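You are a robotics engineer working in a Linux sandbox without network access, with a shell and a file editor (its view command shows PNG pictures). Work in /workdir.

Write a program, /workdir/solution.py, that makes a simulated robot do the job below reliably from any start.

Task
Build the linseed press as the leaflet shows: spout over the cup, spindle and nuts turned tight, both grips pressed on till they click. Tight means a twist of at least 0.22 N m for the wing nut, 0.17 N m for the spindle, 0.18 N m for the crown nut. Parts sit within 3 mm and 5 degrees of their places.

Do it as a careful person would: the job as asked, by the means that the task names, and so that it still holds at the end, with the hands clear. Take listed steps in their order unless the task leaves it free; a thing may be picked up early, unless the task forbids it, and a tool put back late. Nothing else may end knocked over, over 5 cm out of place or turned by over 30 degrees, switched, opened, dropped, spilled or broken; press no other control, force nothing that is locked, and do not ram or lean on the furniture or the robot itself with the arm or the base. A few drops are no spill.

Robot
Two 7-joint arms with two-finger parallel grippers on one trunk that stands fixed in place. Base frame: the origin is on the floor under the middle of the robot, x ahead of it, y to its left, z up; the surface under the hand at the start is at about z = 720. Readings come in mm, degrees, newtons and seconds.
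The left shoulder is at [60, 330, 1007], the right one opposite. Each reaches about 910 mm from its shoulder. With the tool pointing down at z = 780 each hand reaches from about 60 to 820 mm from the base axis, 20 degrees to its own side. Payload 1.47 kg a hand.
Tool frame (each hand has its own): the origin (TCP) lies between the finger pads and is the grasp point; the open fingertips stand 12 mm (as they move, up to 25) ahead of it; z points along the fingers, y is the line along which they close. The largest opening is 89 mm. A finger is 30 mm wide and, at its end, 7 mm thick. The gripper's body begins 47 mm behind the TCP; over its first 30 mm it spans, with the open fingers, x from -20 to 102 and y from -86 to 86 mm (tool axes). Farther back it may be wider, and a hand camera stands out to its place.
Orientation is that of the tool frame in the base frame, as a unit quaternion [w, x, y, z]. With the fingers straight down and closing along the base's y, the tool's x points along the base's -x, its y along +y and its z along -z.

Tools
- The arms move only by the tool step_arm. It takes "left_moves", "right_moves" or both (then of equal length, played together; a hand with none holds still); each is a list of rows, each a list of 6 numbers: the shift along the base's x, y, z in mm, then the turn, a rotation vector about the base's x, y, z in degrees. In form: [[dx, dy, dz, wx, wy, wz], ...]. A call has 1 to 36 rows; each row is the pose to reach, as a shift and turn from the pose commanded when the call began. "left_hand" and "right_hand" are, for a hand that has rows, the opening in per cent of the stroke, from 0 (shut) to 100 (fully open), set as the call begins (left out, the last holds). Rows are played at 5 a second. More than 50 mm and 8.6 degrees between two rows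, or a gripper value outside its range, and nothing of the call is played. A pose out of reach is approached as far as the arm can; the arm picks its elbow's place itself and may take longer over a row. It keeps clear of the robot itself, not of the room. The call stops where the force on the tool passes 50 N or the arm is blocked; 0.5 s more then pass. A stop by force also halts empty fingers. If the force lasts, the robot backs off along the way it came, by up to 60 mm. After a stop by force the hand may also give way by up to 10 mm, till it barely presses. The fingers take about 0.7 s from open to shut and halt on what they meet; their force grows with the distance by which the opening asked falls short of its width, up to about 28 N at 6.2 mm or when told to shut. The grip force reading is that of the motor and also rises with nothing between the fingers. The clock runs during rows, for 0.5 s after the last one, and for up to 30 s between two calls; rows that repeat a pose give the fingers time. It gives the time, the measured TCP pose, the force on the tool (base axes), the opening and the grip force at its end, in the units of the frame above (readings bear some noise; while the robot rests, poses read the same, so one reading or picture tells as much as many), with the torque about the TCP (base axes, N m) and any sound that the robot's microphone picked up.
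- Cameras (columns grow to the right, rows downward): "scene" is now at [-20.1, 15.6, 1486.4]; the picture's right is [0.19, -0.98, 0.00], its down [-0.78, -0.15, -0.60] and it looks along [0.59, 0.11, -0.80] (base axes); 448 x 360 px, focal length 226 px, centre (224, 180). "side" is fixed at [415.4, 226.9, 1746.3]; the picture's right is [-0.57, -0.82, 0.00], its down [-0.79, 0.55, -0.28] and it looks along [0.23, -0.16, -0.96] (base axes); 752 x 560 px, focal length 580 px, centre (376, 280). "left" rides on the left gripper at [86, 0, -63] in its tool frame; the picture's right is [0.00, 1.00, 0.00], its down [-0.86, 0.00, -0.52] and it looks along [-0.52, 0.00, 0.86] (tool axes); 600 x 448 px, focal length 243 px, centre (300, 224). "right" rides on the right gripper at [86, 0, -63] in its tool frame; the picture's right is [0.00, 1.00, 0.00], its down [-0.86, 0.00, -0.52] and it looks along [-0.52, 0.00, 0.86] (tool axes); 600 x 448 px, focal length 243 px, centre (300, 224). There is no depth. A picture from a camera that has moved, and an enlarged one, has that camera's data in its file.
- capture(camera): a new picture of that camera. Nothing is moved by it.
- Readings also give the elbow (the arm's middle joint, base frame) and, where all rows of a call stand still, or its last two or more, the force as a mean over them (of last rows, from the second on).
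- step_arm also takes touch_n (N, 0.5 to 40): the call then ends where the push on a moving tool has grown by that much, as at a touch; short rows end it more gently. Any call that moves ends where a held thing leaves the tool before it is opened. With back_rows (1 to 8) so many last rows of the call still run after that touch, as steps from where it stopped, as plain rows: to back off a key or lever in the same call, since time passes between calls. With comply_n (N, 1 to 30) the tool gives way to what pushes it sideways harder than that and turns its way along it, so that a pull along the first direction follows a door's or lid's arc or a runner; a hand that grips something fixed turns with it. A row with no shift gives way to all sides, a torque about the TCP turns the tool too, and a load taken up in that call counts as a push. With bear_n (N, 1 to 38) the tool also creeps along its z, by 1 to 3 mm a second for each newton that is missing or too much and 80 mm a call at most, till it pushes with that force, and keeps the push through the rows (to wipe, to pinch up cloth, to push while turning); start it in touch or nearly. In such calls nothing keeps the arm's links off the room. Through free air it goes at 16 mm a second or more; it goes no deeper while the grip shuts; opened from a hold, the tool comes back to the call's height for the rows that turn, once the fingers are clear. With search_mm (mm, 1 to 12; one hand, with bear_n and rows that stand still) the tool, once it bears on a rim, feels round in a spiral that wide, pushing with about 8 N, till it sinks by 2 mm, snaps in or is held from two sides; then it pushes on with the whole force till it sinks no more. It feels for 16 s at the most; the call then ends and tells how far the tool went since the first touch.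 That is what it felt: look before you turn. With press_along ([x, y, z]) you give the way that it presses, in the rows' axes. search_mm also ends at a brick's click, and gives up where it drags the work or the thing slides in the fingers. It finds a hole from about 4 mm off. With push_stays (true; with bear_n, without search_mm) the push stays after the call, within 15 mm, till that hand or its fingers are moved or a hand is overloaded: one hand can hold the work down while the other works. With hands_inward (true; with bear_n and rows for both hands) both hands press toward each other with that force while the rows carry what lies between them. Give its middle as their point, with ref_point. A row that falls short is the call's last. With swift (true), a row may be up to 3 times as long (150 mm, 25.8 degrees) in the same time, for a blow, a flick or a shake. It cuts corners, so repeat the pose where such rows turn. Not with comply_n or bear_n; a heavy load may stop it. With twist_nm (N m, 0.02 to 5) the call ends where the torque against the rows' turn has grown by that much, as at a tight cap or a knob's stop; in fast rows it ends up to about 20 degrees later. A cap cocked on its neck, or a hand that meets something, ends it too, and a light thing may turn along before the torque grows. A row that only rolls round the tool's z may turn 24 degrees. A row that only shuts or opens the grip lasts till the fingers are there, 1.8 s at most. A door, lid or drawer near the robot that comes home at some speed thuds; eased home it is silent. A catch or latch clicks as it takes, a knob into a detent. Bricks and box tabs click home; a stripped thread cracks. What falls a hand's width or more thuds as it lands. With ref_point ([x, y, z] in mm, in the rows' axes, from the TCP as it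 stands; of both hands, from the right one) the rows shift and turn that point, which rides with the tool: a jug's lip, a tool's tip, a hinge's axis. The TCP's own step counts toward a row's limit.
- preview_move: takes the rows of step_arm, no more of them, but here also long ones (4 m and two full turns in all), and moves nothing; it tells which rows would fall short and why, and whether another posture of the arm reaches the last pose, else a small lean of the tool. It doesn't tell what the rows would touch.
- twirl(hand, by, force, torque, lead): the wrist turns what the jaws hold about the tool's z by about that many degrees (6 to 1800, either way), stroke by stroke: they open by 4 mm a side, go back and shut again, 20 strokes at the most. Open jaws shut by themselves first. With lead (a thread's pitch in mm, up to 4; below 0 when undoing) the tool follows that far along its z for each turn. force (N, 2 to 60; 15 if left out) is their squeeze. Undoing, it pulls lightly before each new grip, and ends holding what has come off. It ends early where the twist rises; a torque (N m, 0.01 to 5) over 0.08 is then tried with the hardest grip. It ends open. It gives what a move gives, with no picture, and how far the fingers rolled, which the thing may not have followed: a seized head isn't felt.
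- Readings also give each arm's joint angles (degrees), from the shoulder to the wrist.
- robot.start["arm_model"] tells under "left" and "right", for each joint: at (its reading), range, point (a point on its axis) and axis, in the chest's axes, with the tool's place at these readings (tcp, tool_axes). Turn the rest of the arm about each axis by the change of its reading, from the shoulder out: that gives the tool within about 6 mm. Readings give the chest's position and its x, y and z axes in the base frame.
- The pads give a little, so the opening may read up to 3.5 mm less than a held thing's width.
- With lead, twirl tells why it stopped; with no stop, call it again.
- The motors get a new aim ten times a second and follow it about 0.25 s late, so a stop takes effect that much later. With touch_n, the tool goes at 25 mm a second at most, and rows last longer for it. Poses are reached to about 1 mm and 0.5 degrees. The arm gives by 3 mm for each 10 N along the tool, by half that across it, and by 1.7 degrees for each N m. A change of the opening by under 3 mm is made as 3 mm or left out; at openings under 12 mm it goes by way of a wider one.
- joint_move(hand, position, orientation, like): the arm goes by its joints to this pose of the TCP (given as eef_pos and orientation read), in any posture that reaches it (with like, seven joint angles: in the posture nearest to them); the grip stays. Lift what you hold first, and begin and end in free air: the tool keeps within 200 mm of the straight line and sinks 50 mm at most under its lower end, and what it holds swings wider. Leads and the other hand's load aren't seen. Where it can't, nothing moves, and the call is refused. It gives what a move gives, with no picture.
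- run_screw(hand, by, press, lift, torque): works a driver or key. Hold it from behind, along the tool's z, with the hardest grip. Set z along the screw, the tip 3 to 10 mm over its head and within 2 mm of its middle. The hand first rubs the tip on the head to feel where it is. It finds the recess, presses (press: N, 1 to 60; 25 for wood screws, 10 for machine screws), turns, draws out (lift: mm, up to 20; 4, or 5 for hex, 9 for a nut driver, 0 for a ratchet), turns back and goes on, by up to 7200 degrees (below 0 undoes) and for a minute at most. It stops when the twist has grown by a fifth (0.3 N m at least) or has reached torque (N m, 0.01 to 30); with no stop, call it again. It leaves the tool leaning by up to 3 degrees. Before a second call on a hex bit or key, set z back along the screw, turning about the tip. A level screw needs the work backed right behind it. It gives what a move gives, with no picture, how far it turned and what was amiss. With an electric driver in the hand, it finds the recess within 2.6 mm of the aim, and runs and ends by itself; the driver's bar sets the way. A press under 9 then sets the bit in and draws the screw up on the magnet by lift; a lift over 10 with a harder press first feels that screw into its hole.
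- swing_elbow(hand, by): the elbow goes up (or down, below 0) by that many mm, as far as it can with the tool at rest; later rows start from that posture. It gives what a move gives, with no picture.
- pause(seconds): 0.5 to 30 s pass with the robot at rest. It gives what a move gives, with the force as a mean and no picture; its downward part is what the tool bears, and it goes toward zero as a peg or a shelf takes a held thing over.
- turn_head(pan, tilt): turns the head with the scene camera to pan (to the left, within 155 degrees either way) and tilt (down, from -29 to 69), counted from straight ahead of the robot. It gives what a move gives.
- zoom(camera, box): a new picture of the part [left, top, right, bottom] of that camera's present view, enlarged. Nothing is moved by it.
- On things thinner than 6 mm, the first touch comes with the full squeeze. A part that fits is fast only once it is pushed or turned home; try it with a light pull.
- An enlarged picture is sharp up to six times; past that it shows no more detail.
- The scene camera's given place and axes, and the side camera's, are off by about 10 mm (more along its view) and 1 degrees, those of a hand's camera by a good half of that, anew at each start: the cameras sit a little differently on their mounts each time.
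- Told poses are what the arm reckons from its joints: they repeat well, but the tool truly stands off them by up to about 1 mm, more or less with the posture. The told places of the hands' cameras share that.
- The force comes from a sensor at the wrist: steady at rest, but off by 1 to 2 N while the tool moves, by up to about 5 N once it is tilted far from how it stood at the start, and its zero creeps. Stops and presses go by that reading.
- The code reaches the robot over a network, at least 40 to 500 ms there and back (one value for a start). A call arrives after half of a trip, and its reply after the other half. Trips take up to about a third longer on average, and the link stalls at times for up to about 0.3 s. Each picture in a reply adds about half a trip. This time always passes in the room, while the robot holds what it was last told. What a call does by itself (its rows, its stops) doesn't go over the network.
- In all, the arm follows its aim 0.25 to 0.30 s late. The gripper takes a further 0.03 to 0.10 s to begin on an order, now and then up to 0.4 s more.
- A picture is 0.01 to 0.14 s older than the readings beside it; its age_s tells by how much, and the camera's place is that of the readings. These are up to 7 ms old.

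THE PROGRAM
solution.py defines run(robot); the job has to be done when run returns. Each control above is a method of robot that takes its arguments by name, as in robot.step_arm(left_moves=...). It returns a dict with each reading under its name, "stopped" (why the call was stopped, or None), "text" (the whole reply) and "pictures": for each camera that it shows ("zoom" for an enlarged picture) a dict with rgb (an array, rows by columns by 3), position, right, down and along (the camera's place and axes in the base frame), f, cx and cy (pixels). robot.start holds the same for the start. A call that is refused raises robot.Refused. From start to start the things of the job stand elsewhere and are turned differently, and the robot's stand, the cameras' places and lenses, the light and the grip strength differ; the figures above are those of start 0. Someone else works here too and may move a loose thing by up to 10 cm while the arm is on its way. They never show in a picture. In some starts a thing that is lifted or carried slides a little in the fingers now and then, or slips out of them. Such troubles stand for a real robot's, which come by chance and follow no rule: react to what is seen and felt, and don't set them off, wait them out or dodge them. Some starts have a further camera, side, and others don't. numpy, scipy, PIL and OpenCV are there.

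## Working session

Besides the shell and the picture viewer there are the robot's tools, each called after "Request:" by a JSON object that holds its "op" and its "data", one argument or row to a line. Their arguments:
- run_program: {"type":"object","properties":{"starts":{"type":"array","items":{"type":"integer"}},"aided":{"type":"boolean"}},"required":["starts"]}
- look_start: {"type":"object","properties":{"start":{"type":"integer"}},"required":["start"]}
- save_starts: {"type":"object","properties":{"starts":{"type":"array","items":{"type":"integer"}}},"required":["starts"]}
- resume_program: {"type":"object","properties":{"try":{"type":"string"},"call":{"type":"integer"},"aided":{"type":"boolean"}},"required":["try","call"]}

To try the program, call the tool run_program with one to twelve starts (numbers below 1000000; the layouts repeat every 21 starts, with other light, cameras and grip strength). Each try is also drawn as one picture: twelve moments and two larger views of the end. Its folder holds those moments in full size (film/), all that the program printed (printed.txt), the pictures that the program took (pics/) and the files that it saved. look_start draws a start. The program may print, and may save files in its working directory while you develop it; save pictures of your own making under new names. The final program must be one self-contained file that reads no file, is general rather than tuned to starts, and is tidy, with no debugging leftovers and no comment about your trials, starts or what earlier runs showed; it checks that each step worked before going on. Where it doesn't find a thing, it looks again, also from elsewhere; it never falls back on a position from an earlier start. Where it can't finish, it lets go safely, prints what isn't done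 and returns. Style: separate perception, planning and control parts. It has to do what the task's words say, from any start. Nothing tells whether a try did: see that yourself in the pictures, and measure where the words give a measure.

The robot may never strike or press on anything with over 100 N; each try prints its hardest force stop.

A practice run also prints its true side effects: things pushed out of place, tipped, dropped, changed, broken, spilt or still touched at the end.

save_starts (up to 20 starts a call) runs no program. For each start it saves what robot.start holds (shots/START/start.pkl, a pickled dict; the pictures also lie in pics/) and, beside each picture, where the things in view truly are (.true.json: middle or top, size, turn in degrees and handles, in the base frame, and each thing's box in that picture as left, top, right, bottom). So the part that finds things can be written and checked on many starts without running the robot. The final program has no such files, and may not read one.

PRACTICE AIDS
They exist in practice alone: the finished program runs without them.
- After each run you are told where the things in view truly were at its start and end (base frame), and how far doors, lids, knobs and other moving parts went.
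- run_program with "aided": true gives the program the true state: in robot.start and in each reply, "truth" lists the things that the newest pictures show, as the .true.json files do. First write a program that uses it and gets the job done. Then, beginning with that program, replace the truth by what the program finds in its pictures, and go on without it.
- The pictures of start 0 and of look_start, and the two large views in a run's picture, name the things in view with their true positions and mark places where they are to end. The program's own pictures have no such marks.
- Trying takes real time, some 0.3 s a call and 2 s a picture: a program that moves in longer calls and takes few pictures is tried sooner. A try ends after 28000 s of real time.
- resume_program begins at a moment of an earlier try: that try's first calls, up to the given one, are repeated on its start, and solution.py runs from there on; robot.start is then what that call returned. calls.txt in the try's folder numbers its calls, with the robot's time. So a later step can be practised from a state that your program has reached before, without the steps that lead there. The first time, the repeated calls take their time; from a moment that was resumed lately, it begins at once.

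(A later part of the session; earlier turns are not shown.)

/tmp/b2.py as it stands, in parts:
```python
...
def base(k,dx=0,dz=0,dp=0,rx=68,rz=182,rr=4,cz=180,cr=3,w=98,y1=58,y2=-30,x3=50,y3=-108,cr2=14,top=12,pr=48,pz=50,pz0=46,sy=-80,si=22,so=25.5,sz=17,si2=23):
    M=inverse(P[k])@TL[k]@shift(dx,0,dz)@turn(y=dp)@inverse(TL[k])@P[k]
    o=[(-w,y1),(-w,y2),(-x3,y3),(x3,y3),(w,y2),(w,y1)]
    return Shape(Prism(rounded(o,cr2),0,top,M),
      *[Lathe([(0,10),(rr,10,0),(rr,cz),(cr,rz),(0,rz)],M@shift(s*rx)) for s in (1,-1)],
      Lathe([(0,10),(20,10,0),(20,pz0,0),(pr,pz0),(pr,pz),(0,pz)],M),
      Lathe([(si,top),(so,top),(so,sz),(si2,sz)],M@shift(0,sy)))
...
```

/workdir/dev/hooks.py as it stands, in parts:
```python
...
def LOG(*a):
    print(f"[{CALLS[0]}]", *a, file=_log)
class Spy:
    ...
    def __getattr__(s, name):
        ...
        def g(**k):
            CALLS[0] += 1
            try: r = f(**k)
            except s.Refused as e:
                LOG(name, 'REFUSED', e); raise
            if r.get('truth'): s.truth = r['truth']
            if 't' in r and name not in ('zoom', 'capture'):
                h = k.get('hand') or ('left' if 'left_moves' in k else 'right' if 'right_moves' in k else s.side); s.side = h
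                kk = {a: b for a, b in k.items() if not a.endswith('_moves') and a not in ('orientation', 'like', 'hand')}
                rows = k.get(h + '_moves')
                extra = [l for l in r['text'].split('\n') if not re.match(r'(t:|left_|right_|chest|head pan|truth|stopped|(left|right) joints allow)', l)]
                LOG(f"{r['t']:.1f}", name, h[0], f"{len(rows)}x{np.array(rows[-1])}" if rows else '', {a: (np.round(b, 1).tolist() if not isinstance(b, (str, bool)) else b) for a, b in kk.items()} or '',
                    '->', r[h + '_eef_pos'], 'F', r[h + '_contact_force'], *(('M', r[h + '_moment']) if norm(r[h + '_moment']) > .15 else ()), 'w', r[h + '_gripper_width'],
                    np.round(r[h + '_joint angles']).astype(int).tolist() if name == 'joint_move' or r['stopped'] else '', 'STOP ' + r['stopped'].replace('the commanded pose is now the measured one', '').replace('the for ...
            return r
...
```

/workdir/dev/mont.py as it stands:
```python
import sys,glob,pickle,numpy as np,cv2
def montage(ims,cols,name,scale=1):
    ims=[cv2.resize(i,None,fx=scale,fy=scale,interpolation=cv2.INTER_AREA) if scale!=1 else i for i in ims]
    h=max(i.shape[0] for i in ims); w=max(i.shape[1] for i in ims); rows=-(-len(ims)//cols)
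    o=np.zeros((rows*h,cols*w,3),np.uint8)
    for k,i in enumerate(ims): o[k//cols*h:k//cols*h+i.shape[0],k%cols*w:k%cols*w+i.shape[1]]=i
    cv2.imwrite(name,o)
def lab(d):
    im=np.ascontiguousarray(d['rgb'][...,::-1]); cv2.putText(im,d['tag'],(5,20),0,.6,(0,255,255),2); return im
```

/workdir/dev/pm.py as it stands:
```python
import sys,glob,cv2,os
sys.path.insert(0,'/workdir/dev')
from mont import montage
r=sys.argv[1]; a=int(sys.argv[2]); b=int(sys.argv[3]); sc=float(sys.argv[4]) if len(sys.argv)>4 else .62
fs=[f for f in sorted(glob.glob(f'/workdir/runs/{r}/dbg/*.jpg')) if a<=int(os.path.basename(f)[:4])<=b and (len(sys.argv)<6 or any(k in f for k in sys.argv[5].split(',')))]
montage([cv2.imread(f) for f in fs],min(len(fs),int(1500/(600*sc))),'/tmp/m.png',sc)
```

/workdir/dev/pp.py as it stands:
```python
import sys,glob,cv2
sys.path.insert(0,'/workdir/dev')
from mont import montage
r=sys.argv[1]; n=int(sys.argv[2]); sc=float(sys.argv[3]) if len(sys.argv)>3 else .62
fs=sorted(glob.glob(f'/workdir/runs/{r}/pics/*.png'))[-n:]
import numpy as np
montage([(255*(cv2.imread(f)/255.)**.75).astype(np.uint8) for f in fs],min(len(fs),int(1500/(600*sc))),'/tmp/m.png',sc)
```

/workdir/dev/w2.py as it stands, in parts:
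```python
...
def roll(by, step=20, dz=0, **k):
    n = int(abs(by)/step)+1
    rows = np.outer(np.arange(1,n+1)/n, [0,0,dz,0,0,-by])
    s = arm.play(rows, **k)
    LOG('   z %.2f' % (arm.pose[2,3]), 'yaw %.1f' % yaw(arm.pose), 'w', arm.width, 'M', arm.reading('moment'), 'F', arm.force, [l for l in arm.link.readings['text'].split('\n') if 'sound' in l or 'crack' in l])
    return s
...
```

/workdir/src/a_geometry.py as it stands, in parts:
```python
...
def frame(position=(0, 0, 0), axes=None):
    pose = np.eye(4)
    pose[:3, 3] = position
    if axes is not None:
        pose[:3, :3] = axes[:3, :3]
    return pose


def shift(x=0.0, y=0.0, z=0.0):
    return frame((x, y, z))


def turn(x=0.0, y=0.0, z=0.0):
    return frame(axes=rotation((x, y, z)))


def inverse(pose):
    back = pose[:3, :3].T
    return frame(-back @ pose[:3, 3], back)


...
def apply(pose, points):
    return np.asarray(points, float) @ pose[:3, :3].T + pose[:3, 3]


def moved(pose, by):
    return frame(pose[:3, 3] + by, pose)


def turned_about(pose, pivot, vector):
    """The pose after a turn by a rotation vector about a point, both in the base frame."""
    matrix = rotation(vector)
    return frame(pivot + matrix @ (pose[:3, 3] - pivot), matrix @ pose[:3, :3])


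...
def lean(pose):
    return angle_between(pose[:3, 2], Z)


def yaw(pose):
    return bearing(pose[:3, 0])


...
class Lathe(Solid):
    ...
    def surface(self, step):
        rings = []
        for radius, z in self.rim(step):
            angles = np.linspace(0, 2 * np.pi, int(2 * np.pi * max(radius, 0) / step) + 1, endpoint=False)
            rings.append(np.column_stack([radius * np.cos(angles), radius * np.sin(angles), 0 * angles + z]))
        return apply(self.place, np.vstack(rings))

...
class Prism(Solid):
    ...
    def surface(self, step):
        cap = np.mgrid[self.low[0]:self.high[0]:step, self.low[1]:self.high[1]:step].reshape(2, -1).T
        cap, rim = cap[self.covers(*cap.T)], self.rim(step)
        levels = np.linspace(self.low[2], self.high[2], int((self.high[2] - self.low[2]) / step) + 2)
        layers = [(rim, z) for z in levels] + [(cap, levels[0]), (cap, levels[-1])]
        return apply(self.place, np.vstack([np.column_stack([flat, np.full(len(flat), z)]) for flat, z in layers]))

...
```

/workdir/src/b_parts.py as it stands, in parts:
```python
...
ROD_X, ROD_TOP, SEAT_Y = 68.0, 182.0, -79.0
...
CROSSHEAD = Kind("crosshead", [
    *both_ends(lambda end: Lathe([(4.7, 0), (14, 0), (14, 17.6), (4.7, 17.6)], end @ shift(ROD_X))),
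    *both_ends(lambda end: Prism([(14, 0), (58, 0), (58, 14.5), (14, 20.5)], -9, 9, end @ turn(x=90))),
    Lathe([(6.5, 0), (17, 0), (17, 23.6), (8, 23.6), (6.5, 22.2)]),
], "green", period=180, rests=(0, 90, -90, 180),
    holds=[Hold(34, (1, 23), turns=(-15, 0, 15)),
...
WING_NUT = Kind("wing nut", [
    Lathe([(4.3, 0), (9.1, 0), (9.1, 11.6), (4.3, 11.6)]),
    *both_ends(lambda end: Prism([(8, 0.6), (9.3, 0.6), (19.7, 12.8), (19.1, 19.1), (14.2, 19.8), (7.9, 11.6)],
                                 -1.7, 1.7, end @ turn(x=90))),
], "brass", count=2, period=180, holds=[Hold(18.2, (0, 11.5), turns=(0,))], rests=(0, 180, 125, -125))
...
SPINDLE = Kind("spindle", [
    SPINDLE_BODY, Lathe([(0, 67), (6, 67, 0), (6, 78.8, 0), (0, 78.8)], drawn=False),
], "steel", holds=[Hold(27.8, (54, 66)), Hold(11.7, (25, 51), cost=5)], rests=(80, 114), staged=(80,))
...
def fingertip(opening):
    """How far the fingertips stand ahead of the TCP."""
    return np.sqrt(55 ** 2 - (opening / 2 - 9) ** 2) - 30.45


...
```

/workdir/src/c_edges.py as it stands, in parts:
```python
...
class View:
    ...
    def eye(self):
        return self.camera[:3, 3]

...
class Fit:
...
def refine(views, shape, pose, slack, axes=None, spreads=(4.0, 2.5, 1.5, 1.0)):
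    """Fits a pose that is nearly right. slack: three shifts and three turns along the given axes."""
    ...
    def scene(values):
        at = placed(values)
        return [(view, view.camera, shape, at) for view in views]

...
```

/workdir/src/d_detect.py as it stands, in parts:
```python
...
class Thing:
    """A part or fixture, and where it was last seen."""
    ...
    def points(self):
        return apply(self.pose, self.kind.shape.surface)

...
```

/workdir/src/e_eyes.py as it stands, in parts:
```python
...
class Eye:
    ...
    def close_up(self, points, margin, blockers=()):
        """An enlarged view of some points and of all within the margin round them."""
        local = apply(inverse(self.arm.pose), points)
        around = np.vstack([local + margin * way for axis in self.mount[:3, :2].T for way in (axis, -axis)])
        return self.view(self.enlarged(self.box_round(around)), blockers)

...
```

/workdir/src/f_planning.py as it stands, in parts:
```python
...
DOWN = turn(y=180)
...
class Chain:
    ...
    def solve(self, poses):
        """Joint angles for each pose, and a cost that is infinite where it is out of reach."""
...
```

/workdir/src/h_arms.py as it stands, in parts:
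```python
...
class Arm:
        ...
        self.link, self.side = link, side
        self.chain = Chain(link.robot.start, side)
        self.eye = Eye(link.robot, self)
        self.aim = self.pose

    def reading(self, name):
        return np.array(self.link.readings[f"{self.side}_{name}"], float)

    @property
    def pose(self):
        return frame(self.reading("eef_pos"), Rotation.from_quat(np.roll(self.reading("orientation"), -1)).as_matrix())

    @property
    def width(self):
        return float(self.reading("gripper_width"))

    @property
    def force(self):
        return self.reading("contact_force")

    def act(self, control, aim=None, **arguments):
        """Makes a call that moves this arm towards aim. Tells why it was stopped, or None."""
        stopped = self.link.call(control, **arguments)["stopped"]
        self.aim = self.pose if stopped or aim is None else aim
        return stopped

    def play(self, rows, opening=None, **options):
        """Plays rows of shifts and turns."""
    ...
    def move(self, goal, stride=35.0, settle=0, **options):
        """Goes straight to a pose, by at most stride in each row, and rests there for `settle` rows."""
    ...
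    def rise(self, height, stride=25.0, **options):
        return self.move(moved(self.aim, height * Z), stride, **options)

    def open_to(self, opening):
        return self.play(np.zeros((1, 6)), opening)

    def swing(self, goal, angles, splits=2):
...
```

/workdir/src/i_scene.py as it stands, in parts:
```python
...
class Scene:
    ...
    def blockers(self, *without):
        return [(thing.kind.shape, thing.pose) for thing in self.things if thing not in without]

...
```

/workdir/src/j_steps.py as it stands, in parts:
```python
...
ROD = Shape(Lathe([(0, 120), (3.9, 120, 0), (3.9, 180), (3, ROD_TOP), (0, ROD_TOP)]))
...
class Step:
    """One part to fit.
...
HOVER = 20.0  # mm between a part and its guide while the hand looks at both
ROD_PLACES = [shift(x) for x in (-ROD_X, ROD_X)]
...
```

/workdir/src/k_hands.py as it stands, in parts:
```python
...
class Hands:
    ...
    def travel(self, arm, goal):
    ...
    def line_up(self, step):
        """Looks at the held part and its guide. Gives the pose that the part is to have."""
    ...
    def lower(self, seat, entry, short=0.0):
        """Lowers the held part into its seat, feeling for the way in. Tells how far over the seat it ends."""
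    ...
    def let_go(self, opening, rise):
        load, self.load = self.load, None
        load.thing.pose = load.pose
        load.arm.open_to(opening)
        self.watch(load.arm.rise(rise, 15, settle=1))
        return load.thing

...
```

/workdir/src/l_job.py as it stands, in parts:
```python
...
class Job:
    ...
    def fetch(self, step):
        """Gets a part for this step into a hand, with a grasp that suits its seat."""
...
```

```bash
cd /workdir && ./lg 018_start5 454 | grep -v "left_hand\|pause" | grep -v " s l 1x"
```

```text
[456] 803.1 s l 2x[0. 0. 0. 0. 0. 27.] -> [594.4 109.9 911.9] F [-0.7 -0.1 -0.2] w 50.4 
[456] z 911.90 yaw -114.2 w 50.4 M [0.04 -0.08 0.01] F [-0.7 -0.1 -0.2] []
[458] 805.7 s l 2x[0. 0. 0. 0. 0. -25.] -> [595.1 110.6 911.6] F [-0.5 -0.4 -0.1] M [0.05 -0.07 0.26] w 18.9 
[458] z 911.60 yaw -139.1 w 18.9 M [0.05 -0.07 0.26] F [-0.5 -0.4 -0.1] []
[459] z 911.60 yaw -141.6 w 19.2 M [0.12 -0.14 0.59] F [-0.3 -0.7 -0.3] []
[460] z 911.60 yaw -144.4 w 19.6 M [-0.24 0.06 0.55] F [-0.3 -0.1 -0.2] []
[461] z 911.60 yaw -147.2 w 19.6 M [-0.22 0.02 0.69] F [0.2 0.2 -0.3] []
[462] z 911.60 yaw -150.3 w 19.6 M [-0.22 0.03 0.65] F [-1.5 -0.6 -0.1] []
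[463] z 911.60 yaw -152.9 w 19.6 M [-0.34 0.11 0.84] F [-0.7 -0.4 -0.2] []
[464] z 911.60 yaw -155.9 w 20.0 M [0.4 -0.3 0.82] F [-1.2 -1.4 -0.3] []
[465] z 911.60 yaw -158.7 w 20.0 M [0.33 -0.21 0.8] F [-1.7 -1.5 0.1] []
[466] z 911.60 yaw -161.6 w 20.0 M [-0.22 0.17 1.03] F [0.8 -0.9 -0.4] []
[467] z 911.60 yaw -164.5 w 20.4 M [-0.15 0.01 1.04] F [-2. -0.4 0.2] []
[468] z 911.60 yaw -167.6 w 20.8 M [0.01 -0.04 1.16] F [-0.4 -0.9 -0.2] []
[469] z 911.50 yaw -170.4 w 21.6 M [0.1 -0.15 1.22] F [-0.6 -0.9 -0.3] []
[470] z 911.50 yaw -173.1 w 22.4 M [-0.07 0.1 1.18] F [-1.6 1.5 0.3] []
[471] z 911.50 yaw -176.1 w 23.1 M [-0.08 0.09 1.27] F [-1.7 0.6 0.9] []
[472] z 911.50 yaw -178.9 w 24.1 M [0.1 -0.16 1.37] F [-0.5 -0.7 -0.2] []
[473] z 911.50 yaw 178.2 w 25.2 M [0.07 -0.04 1.47] F [-1.9 0.6 0.5] []
[474] z 911.40 yaw 175.2 w 25.6 M [0.02 0.01 1.52] F [-0.8 -0.7 -0.4] []
[475] z 911.70 yaw 171.1 w 27.6 M [0.05 -0.09 0.87] F [1.5 -1.5 -0.1] []
[476] z 911.50 yaw 168.0 w 28.9 M [0.04 -0.12 0.85] F [3.8 -1.5 -0.3] []
[477] z 911.40 yaw 165.3 w 29.6 M [0.07 -0.22 0.85] F [5.5 -2.2 -0.5] []
[478] z 911.40 yaw 162.1 w 30.8 M [0.07 -0.23 0.92] F [8.2 -3.1 -0.2] []
[479] z 911.40 yaw 159.3 w 31.6 M [0.03 -0.2 0.89] F [9.7 -4.6 -0.2] []
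[480] z 911.70 yaw 156.0 w 32.8 M [0.02 -0.25 0.9] F [11.3 -5.5 -0.2] []
[481] z 911.70 yaw 153.2 w 33.5 M [-0.03 -0.3 0.93] F [13.1 -7.2 -0.2] []
[482] z 911.70 yaw 150.1 w 34.5 M [0.05 -0.44 0.91] F [14.4 -8. -0.4] []
[483] z 911.50 yaw 147.2 w 34.8 M [0.05 -0.48 0.95] F [16.3 -9.2 -0.4] []
[484] z 911.60 yaw 144.0 w 35.6 M [-0.04 -0.42 0.97] F [17.7 -10.5 -1.3] []
```

```bash
cd /workdir && python3 - <<'EOF'
import re
p='src/h_arms.py'; s=open(p).read()
s=s.replace('''    def act(self, control''','''    @property
    def twist(self):
        """The torque that holds the tool back from turning clockwise, seen from above."""
        return float(self.reading("moment")[2])

    def act(self, control''')
s=s.replace('''    def open_to(self, opening):
        return self.play(np.zeros((1, 6)), opening)
''','''    def roll(self, angle, pivot, sink=0.0, stride=18.0, **options):
        """Turns clockwise, seen from above, about the upright line through the pivot."""
        stride = stride if lean(self.aim) > 179 else min(stride, 8.0)
        count = int(abs(angle) / stride) + 1
        for steps in np.array_split(np.arange(count), count // 36 + 1):
            shares = (steps - steps[0] + 1) / count
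            rows = [np.append(turned_about(self.aim, pivot, -angle * share * Z)[:3, 3] - self.aim[:3, 3] - sink * share * Z,
                              -angle * share * Z) for share in shares]
            stopped = self.play(rows, **options)
            if stopped:
                return stopped
        return None

    def open_to(self, opening):
        return self.play(np.zeros((1, 6)), opening)

    def rest(self):
        """Waits a moment, and takes the pose that the tool has come to as its aim."""
        self.act("pause", seconds=0.5)
''')
open(p,'w').write(s)
EOF
cat > dev/w3.py <<'EOF'
arm = hands.arms['left']
arm.rise(40)
sc = scene
scene.built.append(Thing(WING_NUT, scene.base.pose @ ROD_PLACES[0] @ shift(z=163)))
def hover(step):
    plan = job.fetch(step)
    arm = hands.load.arm
    hands.travel(arm, shift(z=step.entry + HOVER) @ plan.target @ inverse(hands.load.in_hand))
    return arm, plan, hands.line_up(step)
step = Step(WING_NUT, ROD, shift(z=170.1), ROD_TOP - 170.1, place=ROD_PLACES[1], steepest=3)
arm, plan, seat = hover(step)
seat = frame(seat[:3,3], turn(z=yaw(hands.load.pose)))
LOG('height', hands.lower(seat, step.entry))
load = hands.load; pivot = load.pose[:3,3]
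def note(t): LOG('   ', t, 'z %.2f' % (arm.pose[2,3]), 'yaw %.1f' % yaw(arm.pose), 'j7', arm.reading('joint angles')[6], 'twist', arm.twist, 'F', arm.force)
arm.roll(arm.reading('joint angles')[6] - 150, pivot, bear_n=2); note('back')
stroke = 300
for k in range(16):
    s = arm.roll(stroke, pivot, stride=14, bear_n=3, twist_nm=0.2); note('stroke')
    if s: break
    level = arm.pose[2,3]; stroke = 180
    arm.open_to(50); arm.aim = arm.pose
    arm.roll(-stroke, pivot, sink=arm.aim[2,3]-level); arm.open_to(0)
if arm.reading('joint angles')[6] < -80:
    arm.open_to(50); arm.aim = arm.pose
    arm.roll(-180, pivot); arm.open_to(0)
for k in range(25):
    arm.roll(3, pivot); note('t')
    if arm.twist > .5: break
scene.built.append(hands.let_go(50, 40))
step = Step(SPINDLE, CROSSHEAD.shape, shift(z=1.3), 23, on=10, steepest=61)
arm, plan, seat = hover(step)
LOG('height', hands.lower(seat, step.entry))
arm.eye.close_up(apply(hands.load.pose, SPINDLE.shape.surface[::20]), 15)
t = hands.let_go(plan.release_opening, 40); scene.built.append(t)
arm.eye.close_up(t.points[::20], 15)
EOF
python3 - <<'EOF'
import pickle
d=pickle.load(open('/workdir/runs/017_start5/ck_454.pkl','rb')); print([(n,p[:3,3].round()) for n,p,s in d['scene']['loose']])
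EOF
./mk '{"resume":"017_start5/ck_454.pkl","script":"w3.py"}'
```

```text
[('crown nut', array([392.,  38., 719.])), ('wing nut', array([559., 335., 719.])), ('bar', array([452.,  26., 721.])), ('grip', array([771., 290., 732.])), ('rack', array([ 719., -187.,  718.])), ('grip', array([ 816., -102.,  732.])), ('spindle', array([ 393., -152.,  727.]))]
```

Request:
{"op": "resume_program", "data": {
  "try": "017_start5",
  "call": 454,
  "aided": true
}}

```text
start 5: the program ran to its end; ended at 925 s after 76 calls; force stops 0; side effects: none; picture: runs/019_start5/film.png
truly, at the start (base frame, mm): press base middle [569.0, 43.0, 811.0], turned -91.0 degrees; catch cup middle [450.0, 272.0, 736.0], turned -147.0 degrees; drip pan middle [741.0, 189.0, 729.0], turned 174.0 degrees; drain plate middle [700.0, 390.0, 726.0], turned -176.0 degrees; cage ring middle [326.0, 230.0, 731.0], turned 92.0 degrees; cage ring middle [614.0, 244.0, 731.0], turned 67.0 degrees; cage ring middle [665.0, 467.0, 731.0], turned 167.0 degrees; linseed puck middle [517.0, 191.0, 732.0], turned 81.0 degrees; press piston middle [379.0, -215.0, 738.0], turned 125.0 degrees; crosshead middle [594.0, -212.0, 732.0], turned -50.0 degrees; pillar middle [710.0, -129.0, 794.0], turned -82.0 degrees; thick washer middle [648.0, -107.0, 723.0], turned 63.0 degrees; pillar middle [727.0, -247.0, 794.0], turned -82.0 degrees; thick washer middle [447.0, -99.0, 723.0], turned 20.0 degrees; turning bar middle [451.0, 26.0, 734.0], turned 90.0 degrees; wing nut middle [459.0, -199.0, 730.0], turned 141.0 degrees
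truly, at the end (base frame, mm): press base middle [568.0, 43.0, 811.0], turned -92.0 degrees; catch cup middle [514.0, 44.0, 751.0], turned -149.0 degrees; drip pan middle [581.0, 42.0, 781.0], turned -92.0 degrees; cage ring middle [593.0, 43.0, 787.0], turned 48.0 degrees; cage ring middle [593.0, 43.0, 823.0], turned 35.0 degrees; cage ring middle [593.0, 44.0, 805.0], turned 88.0 degrees; press piston middle [593.0, 43.0, 830.0], turned 154.0 degrees; crosshead middle [592.0, 42.0, 872.0], turned 88.0 degrees; pillar middle [595.0, 109.0, 797.0], turned -49.0 degrees; thick washer middle [590.0, -26.0, 881.0], turned 73.0 degrees; pillar middle [590.0, -26.0, 797.0], turned -46.0 degrees; thick washer middle [596.0, 110.0, 881.0], turned 17.0 degrees; turning bar middle [451.0, 26.0, 734.0], turned 90.0 degrees; wing nut middle [595.0, 110.0, 894.0], turned 66.0 degrees; wing nut middle [590.0, -26.0, 900.0], turned 45.0 degrees; spindle middle [592.0, 42.0, 905.0], turned 160.0 degrees
built 16 calls 530 cpu 2
```

```bash
cd /workdir && ./lg 019_start5 454 | grep -v "_hand'\|pause" | grep -v " s . 1x\|180.\] \| J "; python3 dev/pm.py 019_start5 500 700 .5; cp /tmp/m.png /tmp/m1.png;  python3 dev/pp.py 019_start5 2 .6
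```

```text
[456] 803.1 s l 2x[0. 0. 40.] -> [595.0 109.7 951.7] F [-0.7 -0.2 -0.5] w 50.4 
[456] PLAN wing nut 0.1s ('left' 6.8 'lean' 0 0 'tcp' array([0.  0.  29.55]) 'from' array([558.68 334.95 719.31]) 'to' array([591.62 -25.56 890.83]) 34.2 30.2)
[459] 810.7 s l 3x[0. 0. 0.] -> [559.1 335.0 804.4] F [-0.8 -0.3 -0.3] w 88.8 
[460] FIT look_at locate wing nut 0.79 n=368 at [557.62 334.99 721.36] d [-1.06 0.04 2.05] w [0. 0. 0.28]
[462] 815.6 s l 10x[-0. -0. -40.] {'touch_n': 5} -> [557.4 334.8 749.2] F [-0.6 -0.1 0.0] w 34.1 
[464] 819.1 s l 6x[0. 0. 55.] -> [557.4 335.1 804.3] F [-0.6 -0.2 -0.9] w 17.6 
[465] 821.0 s l 5x[0. 0. 150.] -> [557.1 335.3 954.1] F [-0.5 -0.2 -0.4] w 17.6 
[467] 826.1 s l 3x[0. 0. -2.42] -> [591.5 -25.1 952.5] F [-0.6 -0.3 -0.3] w 17.6 
[468] FIT look_in_hand sight_in_hand wing nut 0.75 n=481 at [591.56 -24.62 923.41] d [0.02 0.62 0.31] w [0.27 -0.5 -0.05]
[469] FIT look_at_press refine base 0.84 n=371 at [593.55 43.85 720.1] d [0.3 1.43 -0.63] w [0. 0. -0.01]
[470] FIT line_up refine guide 0.77 n=147 at [591.88 -24.97 720.88] d [-0.02 -0.83 0.78] w [0. 0. 0.]
[471] 829.6 s l 6x[0.42 0.07 -15.15 -0.27 0.5 -0.1] -> [591.7 -24.8 937.4] F [-0.7 -0.4 -0.4] w 17.6 
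[472] 832.2 s l 9x[0. -0. -13.] {'touch_n': 4} -> [591.6 -25.3 923.5] F [-0.6 -0.5 -0.5] w 17.6 
[473] 833.8 s l 5x[0. -0. -6.4] {'touch_n': 4} -> [592.1 -25.5 921.2] F [-0.5 -0.4 -0.2] w 17.6 [32 36 2 73 -1 70 -57] STOP in row 4 (left hand): touch; the commanded pose now lies on the row's line as far along as the tool got 
[473] height 1.127231881862599
[474] 837.1 s l 12x[-0.47 0.37 0. 0. 0. 207.2] {'bear_n': 2} -> [589.3 -23.7 918.2] F [-7.0 2.5 3.3] w 18.9 
[474] back z 918.20 yaw 116.0 j7 139.4 twist -0.01 F [-7. 2.5 3.3]
[475] 843.9 s l 22x[-0.05 -3.04 0. -0. -0. -300.] {'bear_n': 3 'twist_nm': 0.2} -> [585.9 -26.1 916.6] F [-13.9 6.4 2.5] M [0.11 0.18 0.08] w 17.6 
[475] stroke z 916.60 yaw 175.9 j7 -141.4 twist 0.08 F [-13.9 6.4 2.5]
[479] stroke z 918.20 yaw -83.0 j7 -45.5 twist 0.03 F [-2.5 0.2 0.7]
[480] t z 918.20 yaw -86.1 j7 -48.4 twist 0.07 F [-2.6 0.5 0.]
[481] t z 918.20 yaw -89.0 j7 -51.1 twist 0.07 F [-2. 0. -0.2]
[482] t z 918.30 yaw -91.8 j7 -53.6 twist 0.05 F [-1.9 -0.5 0.]
[483] t z 918.20 yaw -94.9 j7 -56.5 twist 0.04 F [-0.4 -0.3 -0.4]
[484] t z 918.10 yaw -98.0 j7 -59.3 twist 0.03 F [-1.1 -2.1 -0.3]
[485] t z 918.20 yaw -101.0 j7 -62.1 twist 0.04 F [-1.2 -2.7 -0.3]
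[486] t z 918.10 yaw -104.0 j7 -64.8 twist 0.02 F [1.1 -3.2 -0.2]
[487] t z 918.30 yaw -107.2 j7 -67.9 twist 0.04 F [-0.9 -3.2 -0.3]
[488] t z 918.30 yaw -110.0 j7 -70.5 twist 0.04 F [-1. -3.1 -0.3]
[489] t z 918.20 yaw -112.8 j7 -73.0 twist 0.03 F [-0.2 -3.8 -0.1]
[490] t z 918.10 yaw -116.0 j7 -76.0 twist 0.02 F [0.2 -3.1 -0.3]
[491] t z 918.30 yaw -119.1 j7 -78.9 twist 0.0 F [-0.7 -3.2 -0.2]
[492] t z 918.20 yaw -122.3 j7 -81.9 twist -0.01 F [-0.7 -4.5 -0.4]
[493] t z 918.30 yaw -125.0 j7 -84.3 twist 0.02 F [-1. -4. -0.5]
[494] t z 918.20 yaw -128.1 j7 -87.3 twist -0.03 F [1.5 -5.7 -0.5]
[495] t z 917.90 yaw -131.2 j7 -90.1 twist 0.0 F [0.2 -4.5 -0.2]
[496] t z 918.00 yaw -134.4 j7 -93.0 twist -0.01 F [0.7 -4.7 -0.3]
[497] t z 918.00 yaw -137.3 j7 -95.7 twist 0.0 F [0.3 -4.4 -0.3]
[498] t z 918.10 yaw -140.1 j7 -98.3 twist -0.02 F [0.5 -5. -0.4]
[499] t z 917.90 yaw -143.3 j7 -101.2 twist -0.04 F [0.7 -5.9 -0.2]
[500] t z 918.00 yaw -146.2 j7 -103.9 twist -0.04 F [1.1 -5.3 -0.3]
[501] t z 917.90 yaw -149.5 j7 -107.1 twist -0.04 F [1.4 -5.9 -0.3]
[502] t z 918.00 yaw -152.3 j7 -109.7 twist -0.04 F [0.8 -6.3 -0.4]
[503] t z 918.10 yaw -155.2 j7 -112.6 twist -0.04 F [1.7 -6.1 -0.1]
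[504] t z 917.80 yaw -158.4 j7 -115.5 twist -0.01 F [-0.5 -4.3 -0.1]
[506] 886.0 s l 4x[0. 0. 40.] -> [578.1 -29.2 958.0] F [-0.5 -0.1 -0.4] w 50.1 
[506] PLAN spindle 0.2s ('left' 8.7 'lean' 20 60 'tcp' array([11.63 0.  75.31]) 'from' array([392.66 -151.77 726.57]) 'to' array([593.55 43.85 860.1]) 43.8 39.8)
[509] 894.1 s l 7x[0. 0. -120.] -> [464.4 -144.4 806.6] F [-0.2 -0.1 -0.4] w 88.8 
[510] FIT look_at locate spindle 0.70 n=260 at [390.03 -151.53 724.83] d [-2.62 0.2 -1.74] w [0. -0. -0.05]
[510] FIT look_at refine spindle 0.72 n=258 at [389.52 -151.6 725.02] d [-0.44 -0.05 -0.2] w [-0.05 0.49 0.01]
[512] 898.8 s l 9x[0. 0. -40.] {'touch_n': 5} -> [461.1 -144.1 748.7] F [-0.2 -0.2 -0.4] w 43.2 
[514] 902.3 s l 6x[0. 0. 55.] -> [461.5 -144.4 803.4] F [0.0 -0.5 -1.8] w 27.2 
[515] 904.6 s l 7x[-16.16 19.07 240.] -> [445.1 -124.6 1043.4] F [-0.4 0.1 -2.2] w 27.2 
[519] 911.3 s l 5x[0. 0. -65.53] -> [583.6 50.1 977.9] F [0.0 -0.2 -1.3] w 27.2 
[520] FIT look_in_hand sight_in_hand spindle 0.55 n=323 at [594.35 44.94 902.05] d [-0.04 0.34 -0.8] w [0.6 -0.68 1.51]
[521] FIT look_at_press refine base 0.63 n=189 at [592.76 42.03 720.12] d [-0.77 -1.32 0.02] w [0. 0. -1.15]
[522] FIT line_up refine crosshead 0.69 n=234 at [591.73 41.85 858.28] d [-1.03 -0.17 -0.53] w [0. 0. 0.]
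[523] 914.6 s l 5x[-1.43 -2.01 -14.66 -0.61 0.67 0.] -> [581.7 48.4 963.3] F [-0.1 0.0 -1.5] w 27.2 
[524] 917.3 s l 9x[-0. -0. -13.] {'touch_n': 4} -> [582.2 47.9 950.6] F [-0.2 -0.4 -1.4] w 27.2 
[525] 918.5 s l 2x[-0. -0. -9.5] {'touch_n': 4} -> [582.3 47.8 940.8] F [-0.2 -0.2 -1.3] w 27.2 
[526] 921.0 s l 6x[-0. -0. -8.] {'touch_n': 4} -> [581.7 48.0 933.2] F [-0.9 0.5 -0.8] w 27.2 [28 17 -4 139 -13 -36 8] STOP in row 6 (left hand): touch; the commanded pose now lies on the row's line as far along as the tool got 
[526] height -2.2877447375111615
[529] 924.2 s l 4x[0. 0. 40.] -> [581.8 47.9 972.8] F [-0.2 -0.4 -0.4] w 40.0 
```

```bash
cd /workdir && cat > dev/w2.py <<'EOF'
arm = hands.arms['left']
def roll(by, step=20, dz=0, **k):
    n = int(abs(by)/step)+1
    rows = np.outer(np.arange(1,n+1)/n, [0,0,dz,0,0,-by])
    s = arm.play(rows, **k)
    LOG('   p', arm.pose[:3,3], 'yaw %.1f lean %.2f' % (yaw(arm.pose), lean(arm.pose)), 'w', arm.width, 'M', arm.reading('moment'), 'F', arm.force, arm.reading('joint angles').round())
    return s
def pic(): arm.eye.close_up(apply(arm.pose, [(0,0,25)]), 35)
roll(0); pic()
for k in range(4): roll(-50, bear_n=2)
pic()
for k in range(6): roll(50, bear_n=2)
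pic()
EOF
./mk '{"resume":"017_start5/ck_454.pkl","script":"w2.py"}'
```

```text
(no output)
```

Request:
{"op": "resume_program", "data": {
  "try": "019_start5",
  "call": 473,
  "aided": true
}}

```text
start 5: the program ran to its end; ended at 853 s after 15 calls; force stops 0; side effects: lp nut1 is still touched; picture: runs/020_start5/film.png
truly, at the start (base frame, mm): press base middle [569.0, 43.0, 811.0], turned -91.0 degrees; catch cup middle [450.0, 272.0, 736.0], turned -147.0 degrees; drip pan middle [741.0, 189.0, 729.0], turned 174.0 degrees; drain plate middle [700.0, 390.0, 726.0], turned -176.0 degrees; cage ring middle [326.0, 230.0, 731.0], turned 92.0 degrees; cage ring middle [614.0, 244.0, 731.0], turned 67.0 degrees; cage ring middle [665.0, 467.0, 731.0], turned 167.0 degrees; linseed puck middle [517.0, 191.0, 732.0], turned 81.0 degrees; press piston middle [379.0, -215.0, 738.0], turned 125.0 degrees; crosshead middle [594.0, -212.0, 732.0], turned -50.0 degrees; pillar middle [710.0, -129.0, 794.0], turned -82.0 degrees; thick washer middle [648.0, -107.0, 723.0], turned 63.0 degrees; pillar middle [727.0, -247.0, 794.0], turned -82.0 degrees; thick washer middle [447.0, -99.0, 723.0], turned 20.0 degrees; turning bar middle [451.0, 26.0, 734.0], turned 90.0 degrees; wing nut middle [459.0, -199.0, 730.0], turned 141.0 degrees
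truly, at the end (base frame, mm): press base middle [562.0, 40.0, 811.0], turned -97.0 degrees; catch cup middle [508.0, 46.0, 751.0], turned -154.0 degrees; drip pan middle [575.0, 38.0, 781.0], turned -97.0 degrees; cage ring middle [587.0, 38.0, 787.0], turned 43.0 degrees; cage ring middle [587.0, 38.0, 823.0], turned 30.0 degrees; cage ring middle [587.0, 38.0, 805.0], turned 84.0 degrees; press piston middle [587.0, 38.0, 830.0], turned 149.0 degrees; crosshead middle [586.0, 37.0, 872.0], turned 83.0 degrees; pillar middle [594.0, 104.0, 797.0], turned -53.0 degrees; thick washer middle [579.0, -31.0, 881.0], turned -162.0 degrees; pillar middle [578.0, -31.0, 797.0], turned -51.0 degrees; thick washer middle [596.0, 104.0, 881.0], turned 13.0 degrees; turning bar middle [451.0, 26.0, 734.0], turned 90.0 degrees; wing nut middle [595.0, 104.0, 894.0], turned 62.0 degrees; wing nut middle [579.0, -31.0, 901.0], turned -94.0 degrees; spindle middle [436.0, -147.0, 732.0], turned -125.0 degrees
built 13 calls 469 cpu 0
```

```bash
cd /workdir && ./lg 020_start5 454 | grep " p "; python3 dev/pp.py 020_start5 3 .8
```

```text
[456] p [592.1 -25.6 921.1] yaw -91.5 lean 179.31 w 17.6 M [0.05 -0.06 0.01] F [-0.4 -0.4 -0.3] [32. 36. 2. 73. -1. 70. -57.]
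[458] p [593.7 -27.5 921.] yaw -42.7 lean 179.27 w 29.6 M [-0.04 -0.16 -0.86] F [5.6 -4.7 -0.1] [37. 36. -5. 74. 4. 70. -11.]
[459] p [598. -26.8 920.7] yaw 8.8 lean 178.30 w 15.2 M [-0.11 -0.28 0.13] F [11.2 -6.2 2.4] [43. 36. -13. 75. 9. 68. 38.]
[460] p [598.5 -16.5 919.] yaw 49.2 lean 178.58 w 0.0 M [0. -0.05 0.01] F [-0.3 0.2 -0.1] [47. 37. -20. 76. 12. 69. 76.]
[461] p [598.6 -16.1 915.8] yaw 99.2 lean 178.73 w 0.0 M [0. -0.09 0.02] F [-0.7 0. -0.1] [52. 40. -28. 74. 17. 71. 123.]
[463] p [598.9 -15.5 912.6] yaw 48.9 lean 178.87 w 0.0 M [0.01 -0.06 0.01] F [-0.4 0.3 -0.7] [46. 37. -18. 76. 11. 68. 76.]
[464] p [598.5 -16.7 909.9] yaw -1.3 lean 178.62 w 0.0 M [0.04 -0.09 0.02] F [-0.6 -0.3 -0.1] [39. 36. -9. 77. 6. 66. 28.]
[465] p [598.6 -15.6 906.3] yaw -51.3 lean 178.46 w 0.0 M [0.02 -0.05 0.01] F [-0.3 0. -0.3] [32. 36. 1. 77. 1. 66. -19.]
[466] p [599.1 -17.2 903.4] yaw -101.1 lean 178.96 w 0.0 M [0.06 -0.06 0.03] F [0.7 -0.2 -0.2] [26. 38. 10. 75. -5. 68. -66.]
[467] p [600.5 -15.5 902.2] yaw -151.0 lean 179.01 w 0.0 M [0.07 -0.14 0.02] F [2.6 1.6 1.9] [20. 40. 19. 73. -12. 70. -112.]
[468] p [599.7 -18.7 901.9] yaw 158.9 lean 178.92 w 0.0 M [0.05 -0.08 0.12] F [5. -4.8 0.6] [15. 41. 28. 73. -20. 71. -158.]
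```

View /tmp/m.png

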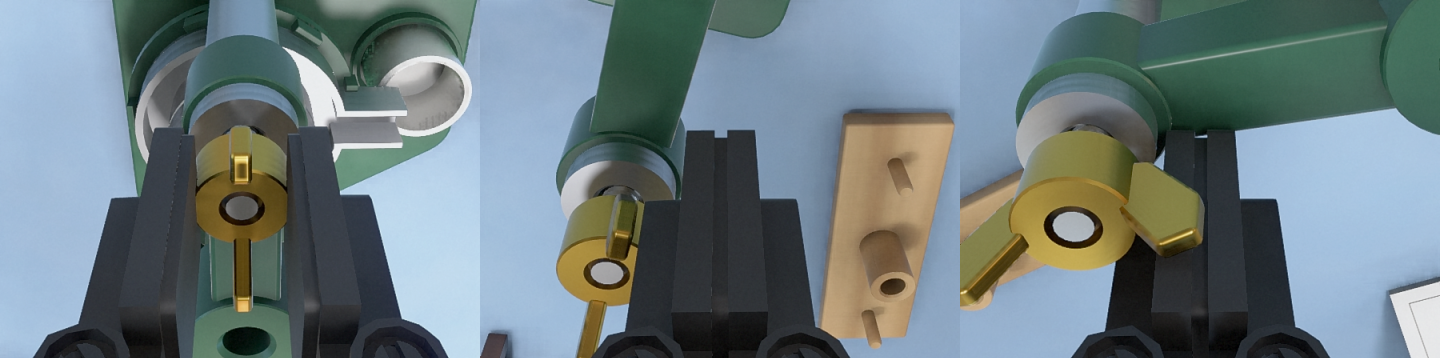

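```bash
cd /workdir && cat > dev/w2.py <<'EOF'
arm = hands.arms['left']
sp = scene.built[-1]
def note(t): LOG('   ', t, arm.pose[:3,3], 'yaw %.1f' % yaw(arm.pose), 'j7', arm.reading('joint angles')[6], 'twist', arm.twist, 'F', arm.force, 'w', arm.width)
bore = scene.built[10].pose
sp.pose = frame(np.array([*bore[:2,3], sp.pose[2,3]]))
g = lambda a: sp.pose @ turn(z=a) @ shift(z=56 + fingertip(27.8)) @ DOWN
poses = np.array([g(a) for a in range(0,360,15)]); ang, cost = arm.chain.solve(poses)
goal = poses[np.argmin(np.abs(ang[:,6]-90) + 1000*~np.isfinite(cost))]
arm.open_to(60)
hands.travel(arm, shift(z=55) @ goal)
view = arm.eye.close_up(sp.points[::20], 12, scene.blockers(sp))
fit = refine([view], SPINDLE.shape, sp.pose, (2,2,2,2,2,0))
goal = moved(goal, (fit.pose[:3,3] + 60*fit.pose[:3,2]) - (sp.pose[:3,3] + 60*Z))
arm.move(goal, 5, settle=1, touch_n=5); note('down')
arm.open_to(0); note('grip')
stroke = 90 + 140
for k in range(14):
    s = arm.roll(stroke, arm.aim[:3,3], stride=14, bear_n=3, twist_nm=0.2); note('stroke')
    if s: break
    level = arm.pose[:3,3].copy(); stroke = 280
    arm.open_to(40); arm.aim = arm.pose
    arm.roll(-stroke, arm.aim[:3,3], sink=arm.aim[2,3]-level[2]); arm.open_to(0); note('grip')
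arm.open_to(40); arm.aim = arm.pose
arm.roll(arm.reading('joint angles')[6]-130, arm.aim[:3,3]); arm.open_to(0)
for k in range(18):
    arm.roll(12, arm.aim[:3,3]); note('t')
arm.open_to(50)
arm.eye.close_up(apply(arm.pose, [(0,0,25)]), 35)
EOF
./mk '{"resume":"019_start5/ck_530.pkl","script":"w2.py"}'
```

```text
(no output)
```

Request:
{"op": "resume_program", "data": {
  "try": "019_start5",
  "call": 530,
  "aided": true
}}

```text
refused: call: 1 to 529 in that try
```

```bash
cd /workdir && ./lg 021_start5 530 | grep -v "^\[[0-9]*\] [0-9]"; python3 dev/pp.py 021_start5 2 .8
```

```text
awk: fatal: cannot open file `/workdir/runs/021_start5/log.txt' for reading: No such file or directory
Traceback (most recent call last):
  File "/workdir/dev/pp.py", line 7, in <module>
    montage([(255*(cv2.imread(f)/255.)**.75).astype(np.uint8) for f in fs],min(len(fs),int(1500/(600*sc))),'/tmp/m.png',sc)
    ~~~~~~~^^^^^^^^^^^^^^^^^^^^^^^^^^^^^^^^^^^^^^^^^^^^^^^^^^^^^^^^^^^^^^^^^^^^^^^^^^^^^^^^^^^^^^^^^^^^^^^^^^^^^^^^^^^^^^^^
  File "/workdir/dev/mont.py", line 4, in montage
    h=max(i.shape[0] for i in ims); w=max(i.shape[1] for i in ims); rows=-(-len(ims)//cols)
ValueError: max() iterable argument is empty
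```

View /tmp/m.png

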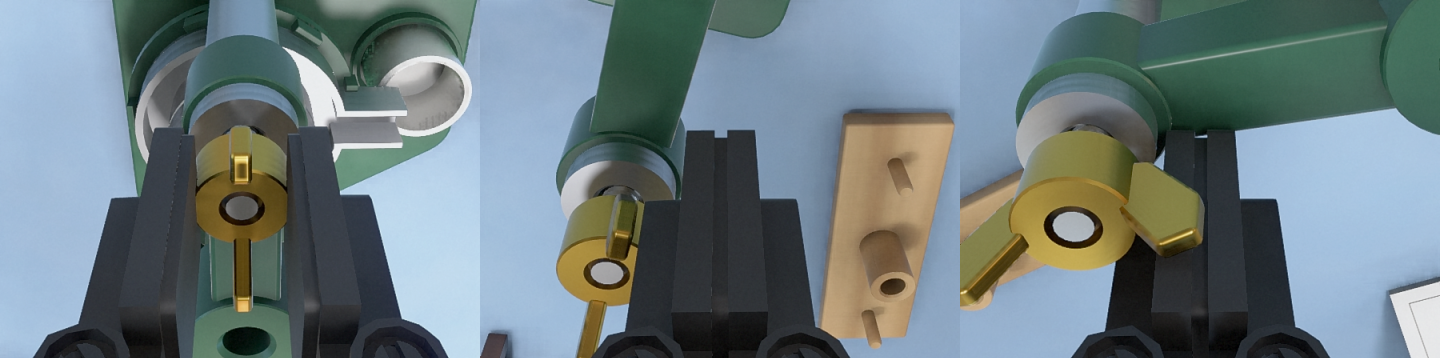

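```bash
cd /workdir && sed -i "s/LOG(name, 'REFUSED', e); raise/CALLS[0] -= 1; LOG(name, 'REFUSED', e); raise/" dev/hooks.py && grep REFUSED runs/019_start5/log.txt | cut -c1-300; python3 - <<'EOF'
import pickle
d=pickle.load(open('/workdir/runs/019_start5/ck_530.pkl','rb')); d['calls']=529; pickle.dump(d,open('/workdir/runs/019_start5/ck_530.pkl','wb'))
EOF
./mk '{"resume":"019_start5/ck_530.pkl","script":"w2.py"}'
```

```text
[516] joint_move REFUSED it found no way there; nothing moved
```

Request:
{"op": "resume_program", "data": {
  "try": "019_start5",
  "call": 529,
  "aided": true
}}

```text
start 5: the program ran to its end; ended at 1052 s after 60 calls; force stops 0; side effects: none; picture: runs/021_start5/film.png
truly, at the start (base frame, mm): press base middle [569.0, 43.0, 811.0], turned -91.0 degrees; catch cup middle [450.0, 272.0, 736.0], turned -147.0 degrees; drip pan middle [741.0, 189.0, 729.0], turned 174.0 degrees; drain plate middle [700.0, 390.0, 726.0], turned -176.0 degrees; cage ring middle [326.0, 230.0, 731.0], turned 92.0 degrees; cage ring middle [614.0, 244.0, 731.0], turned 67.0 degrees; cage ring middle [665.0, 467.0, 731.0], turned 167.0 degrees; linseed puck middle [517.0, 191.0, 732.0], turned 81.0 degrees; press piston middle [379.0, -215.0, 738.0], turned 125.0 degrees; crosshead middle [594.0, -212.0, 732.0], turned -50.0 degrees; pillar middle [710.0, -129.0, 794.0], turned -82.0 degrees; thick washer middle [648.0, -107.0, 723.0], turned 63.0 degrees; pillar middle [727.0, -247.0, 794.0], turned -82.0 degrees; thick washer middle [447.0, -99.0, 723.0], turned 20.0 degrees; turning bar middle [451.0, 26.0, 734.0], turned 90.0 degrees; wing nut middle [459.0, -199.0, 730.0], turned 141.0 degrees
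truly, at the end (base frame, mm): press base middle [568.0, 43.0, 811.0], turned -92.0 degrees; catch cup middle [514.0, 44.0, 751.0], turned -149.0 degrees; drip pan middle [581.0, 42.0, 781.0], turned -92.0 degrees; cage ring middle [593.0, 43.0, 787.0], turned 48.0 degrees; cage ring middle [593.0, 43.0, 823.0], turned 35.0 degrees; cage ring middle [593.0, 44.0, 805.0], turned 88.0 degrees; press piston middle [593.0, 43.0, 830.0], turned 154.0 degrees; crosshead middle [592.0, 42.0, 872.0], turned 88.0 degrees; pillar middle [595.0, 109.0, 797.0], turned -49.0 degrees; thick washer middle [590.0, -26.0, 881.0], turned 73.0 degrees; pillar middle [590.0, -26.0, 797.0], turned -46.0 degrees; thick washer middle [596.0, 110.0, 881.0], turned 17.0 degrees; turning bar middle [451.0, 26.0, 734.0], turned 90.0 degrees; wing nut middle [595.0, 110.0, 894.0], turned 66.0 degrees; wing nut middle [590.0, -26.0, 900.0], turned 45.0 degrees; spindle middle [592.0, 42.0, 895.0], turned 160.0 degrees
built 16 calls 589 cpu 1
```

```bash
cd /workdir && ./lg 021_start5 529 | grep -v "^\[[0-9]*\] [0-9]"; python3 dev/pp.py 021_start5 2 .8
```

```text
[535] FIT <module> refine spindle 0.65 n=286 at [591.75 41.59 858.64] d [-1.16 -0.64 1.35] w [0.27 -0.18 0.]
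[536] down [591.4 41.6 938.7] yaw 59.9 j7 88.5 twist 0.01 F [-0.5 -0.2 -0.4] w 60.1
[537] grip [591.7 41.4 939.1] yaw 59.9 j7 88.6 twist 0.01 F [0.9 -1.1 -0.5] w 27.6
[538] stroke [592.2 41.9 938.1] yaw -170.2 j7 -130.0 twist 0.03 F [1.8 -0.3 2.4] w 27.6
[541] grip [592.1 41.8 938.9] yaw 110.0 j7 135.8 twist 0.01 F [0.8 0.2 -0.6] w 27.9
[542] stroke [591.9 41.7 937.8] yaw -170.2 j7 -130.3 twist 0.03 F [-1. 1. 2.6] w 27.9
[545] grip [592.1 41.5 937.6] yaw 110.0 j7 135.4 twist 0.01 F [0.2 -0.4 -0.5] w 27.6
[546] stroke [592.1 41.6 936.2] yaw -170.2 j7 -130.4 twist 0.04 F [1.2 -0.2 2.8] w 27.6
[549] grip [592.2 41.1 935.5] yaw 110.0 j7 135.4 twist 0.02 F [1.1 -0.1 -0.4] w 27.9
[550] stroke [592.4 41.6 934.2] yaw -170.2 j7 -130.5 twist 0.04 F [1.6 0.7 2.7] w 27.9
[553] grip [591.9 41.5 934.4] yaw 110.2 j7 135.4 twist 0.02 F [2.1 -0.1 -0.4] w 27.6
[554] stroke [591.9 41.4 933.3] yaw -170.4 j7 -130.8 twist 0.04 F [-0.7 0.4 3.2] w 27.6
[557] grip [592.2 41.5 933.3] yaw 110.2 j7 135.3 twist 0.02 F [1.5 0. -0.4] w 27.9
[558] stroke [591.9 41.6 931.8] yaw -170.1 j7 -130.4 twist 0.02 F [2.3 -0.1 2.1] w 27.9
[561] grip [592. 41.4 932.] yaw 109.8 j7 134.8 twist 0.01 F [0.8 -0.2 -0.1] w 27.6
[562] stroke [592.2 41.6 930.8] yaw -170.0 j7 -130.3 twist 0.03 F [2.1 0.2 2.] w 27.6
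[565] grip [592. 41.4 931.2] yaw 109.9 j7 135.0 twist 0.01 F [0.2 -0.3 -0.1] w 27.6
[566] stroke [591.3 41.1 930.] yaw -132.2 j7 -94.6 twist -0.24 F [0.1 1. 0.5] w 27.6
[570] t [591.8 41.4 929.9] yaw 81.0 j7 107.2 twist 0.29 F [-0.3 -0.6 -0.3] w 27.6
[571] t [591.8 41.3 929.8] yaw 68.8 j7 95.6 twist 0.25 F [-0.3 -0.4 -0.3] w 27.9
[572] t [591.8 41.4 929.9] yaw 57.0 j7 84.3 twist 0.33 F [-0.5 -0.3 -0.1] w 27.6
[573] t [591.5 41. 929.5] yaw 44.9 j7 73.0 twist 0.22 F [-1.5 -0.5 -0.4] w 27.9
[574] t [591.7 41.3 929.6] yaw 33.2 j7 61.9 twist 0.38 F [-0.5 -0.4 -0.1] w 27.6
[575] t [591.5 41.4 929.6] yaw 20.7 j7 50.0 twist 0.22 F [-2. 0.2 0.2] w 27.9
[576] t [591.8 41.5 929.6] yaw 9.1 j7 39.1 twist 0.39 F [-0.3 -0.3 -0.3] w 27.6
[577] t [591.3 41.5 929.6] yaw -3.0 j7 27.7 twist 0.2 F [-1.3 1.7 -0.2] w 27.6
[578] t [591.5 41.8 929.7] yaw -14.8 j7 16.4 twist 0.31 F [-0.8 2.7 -0.1] w 27.9
[579] t [592.1 41.5 929.3] yaw -27.7 j7 4.3 twist 0.13 F [-0.5 2.8 -0.2] w 27.6
[580] t [592.3 41.3 929.5] yaw -38.8 j7 -6.3 twist 0.27 F [2.3 0.3 -0.4] w 27.9
[581] t [591.8 41.8 929.5] yaw -51.4 j7 -18.4 twist 0.16 F [0. 2.1 0.4] w 27.6
[582] t [592.2 41. 929.6] yaw -62.8 j7 -28.9 twist 0.27 F [0.3 1.5 -0.1] w 27.9
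[583] t [592. 41.6 929.6] yaw -75.5 j7 -40.9 twist 0.11 F [0.5 2.8 0.5] w 27.6
[584] t [591.8 40.7 929.9] yaw -87.1 j7 -52.0 twist 0.23 F [0.4 0.6 -0.3] w 27.9
[585] t [591.6 40.3 930.] yaw -99.1 j7 -63.3 twist 0.27 F [0.8 -2.3 -0.4] w 27.6
[586] t [592.1 42.3 930.2] yaw -111.0 j7 -74.8 twist 0.26 F [-0.8 1.6 0.1] w 27.9
[587] t [591.2 40.5 930.4] yaw -123.3 j7 -86.3 twist 0.3 F [-2.7 -1. 0.2] w 27.6
```

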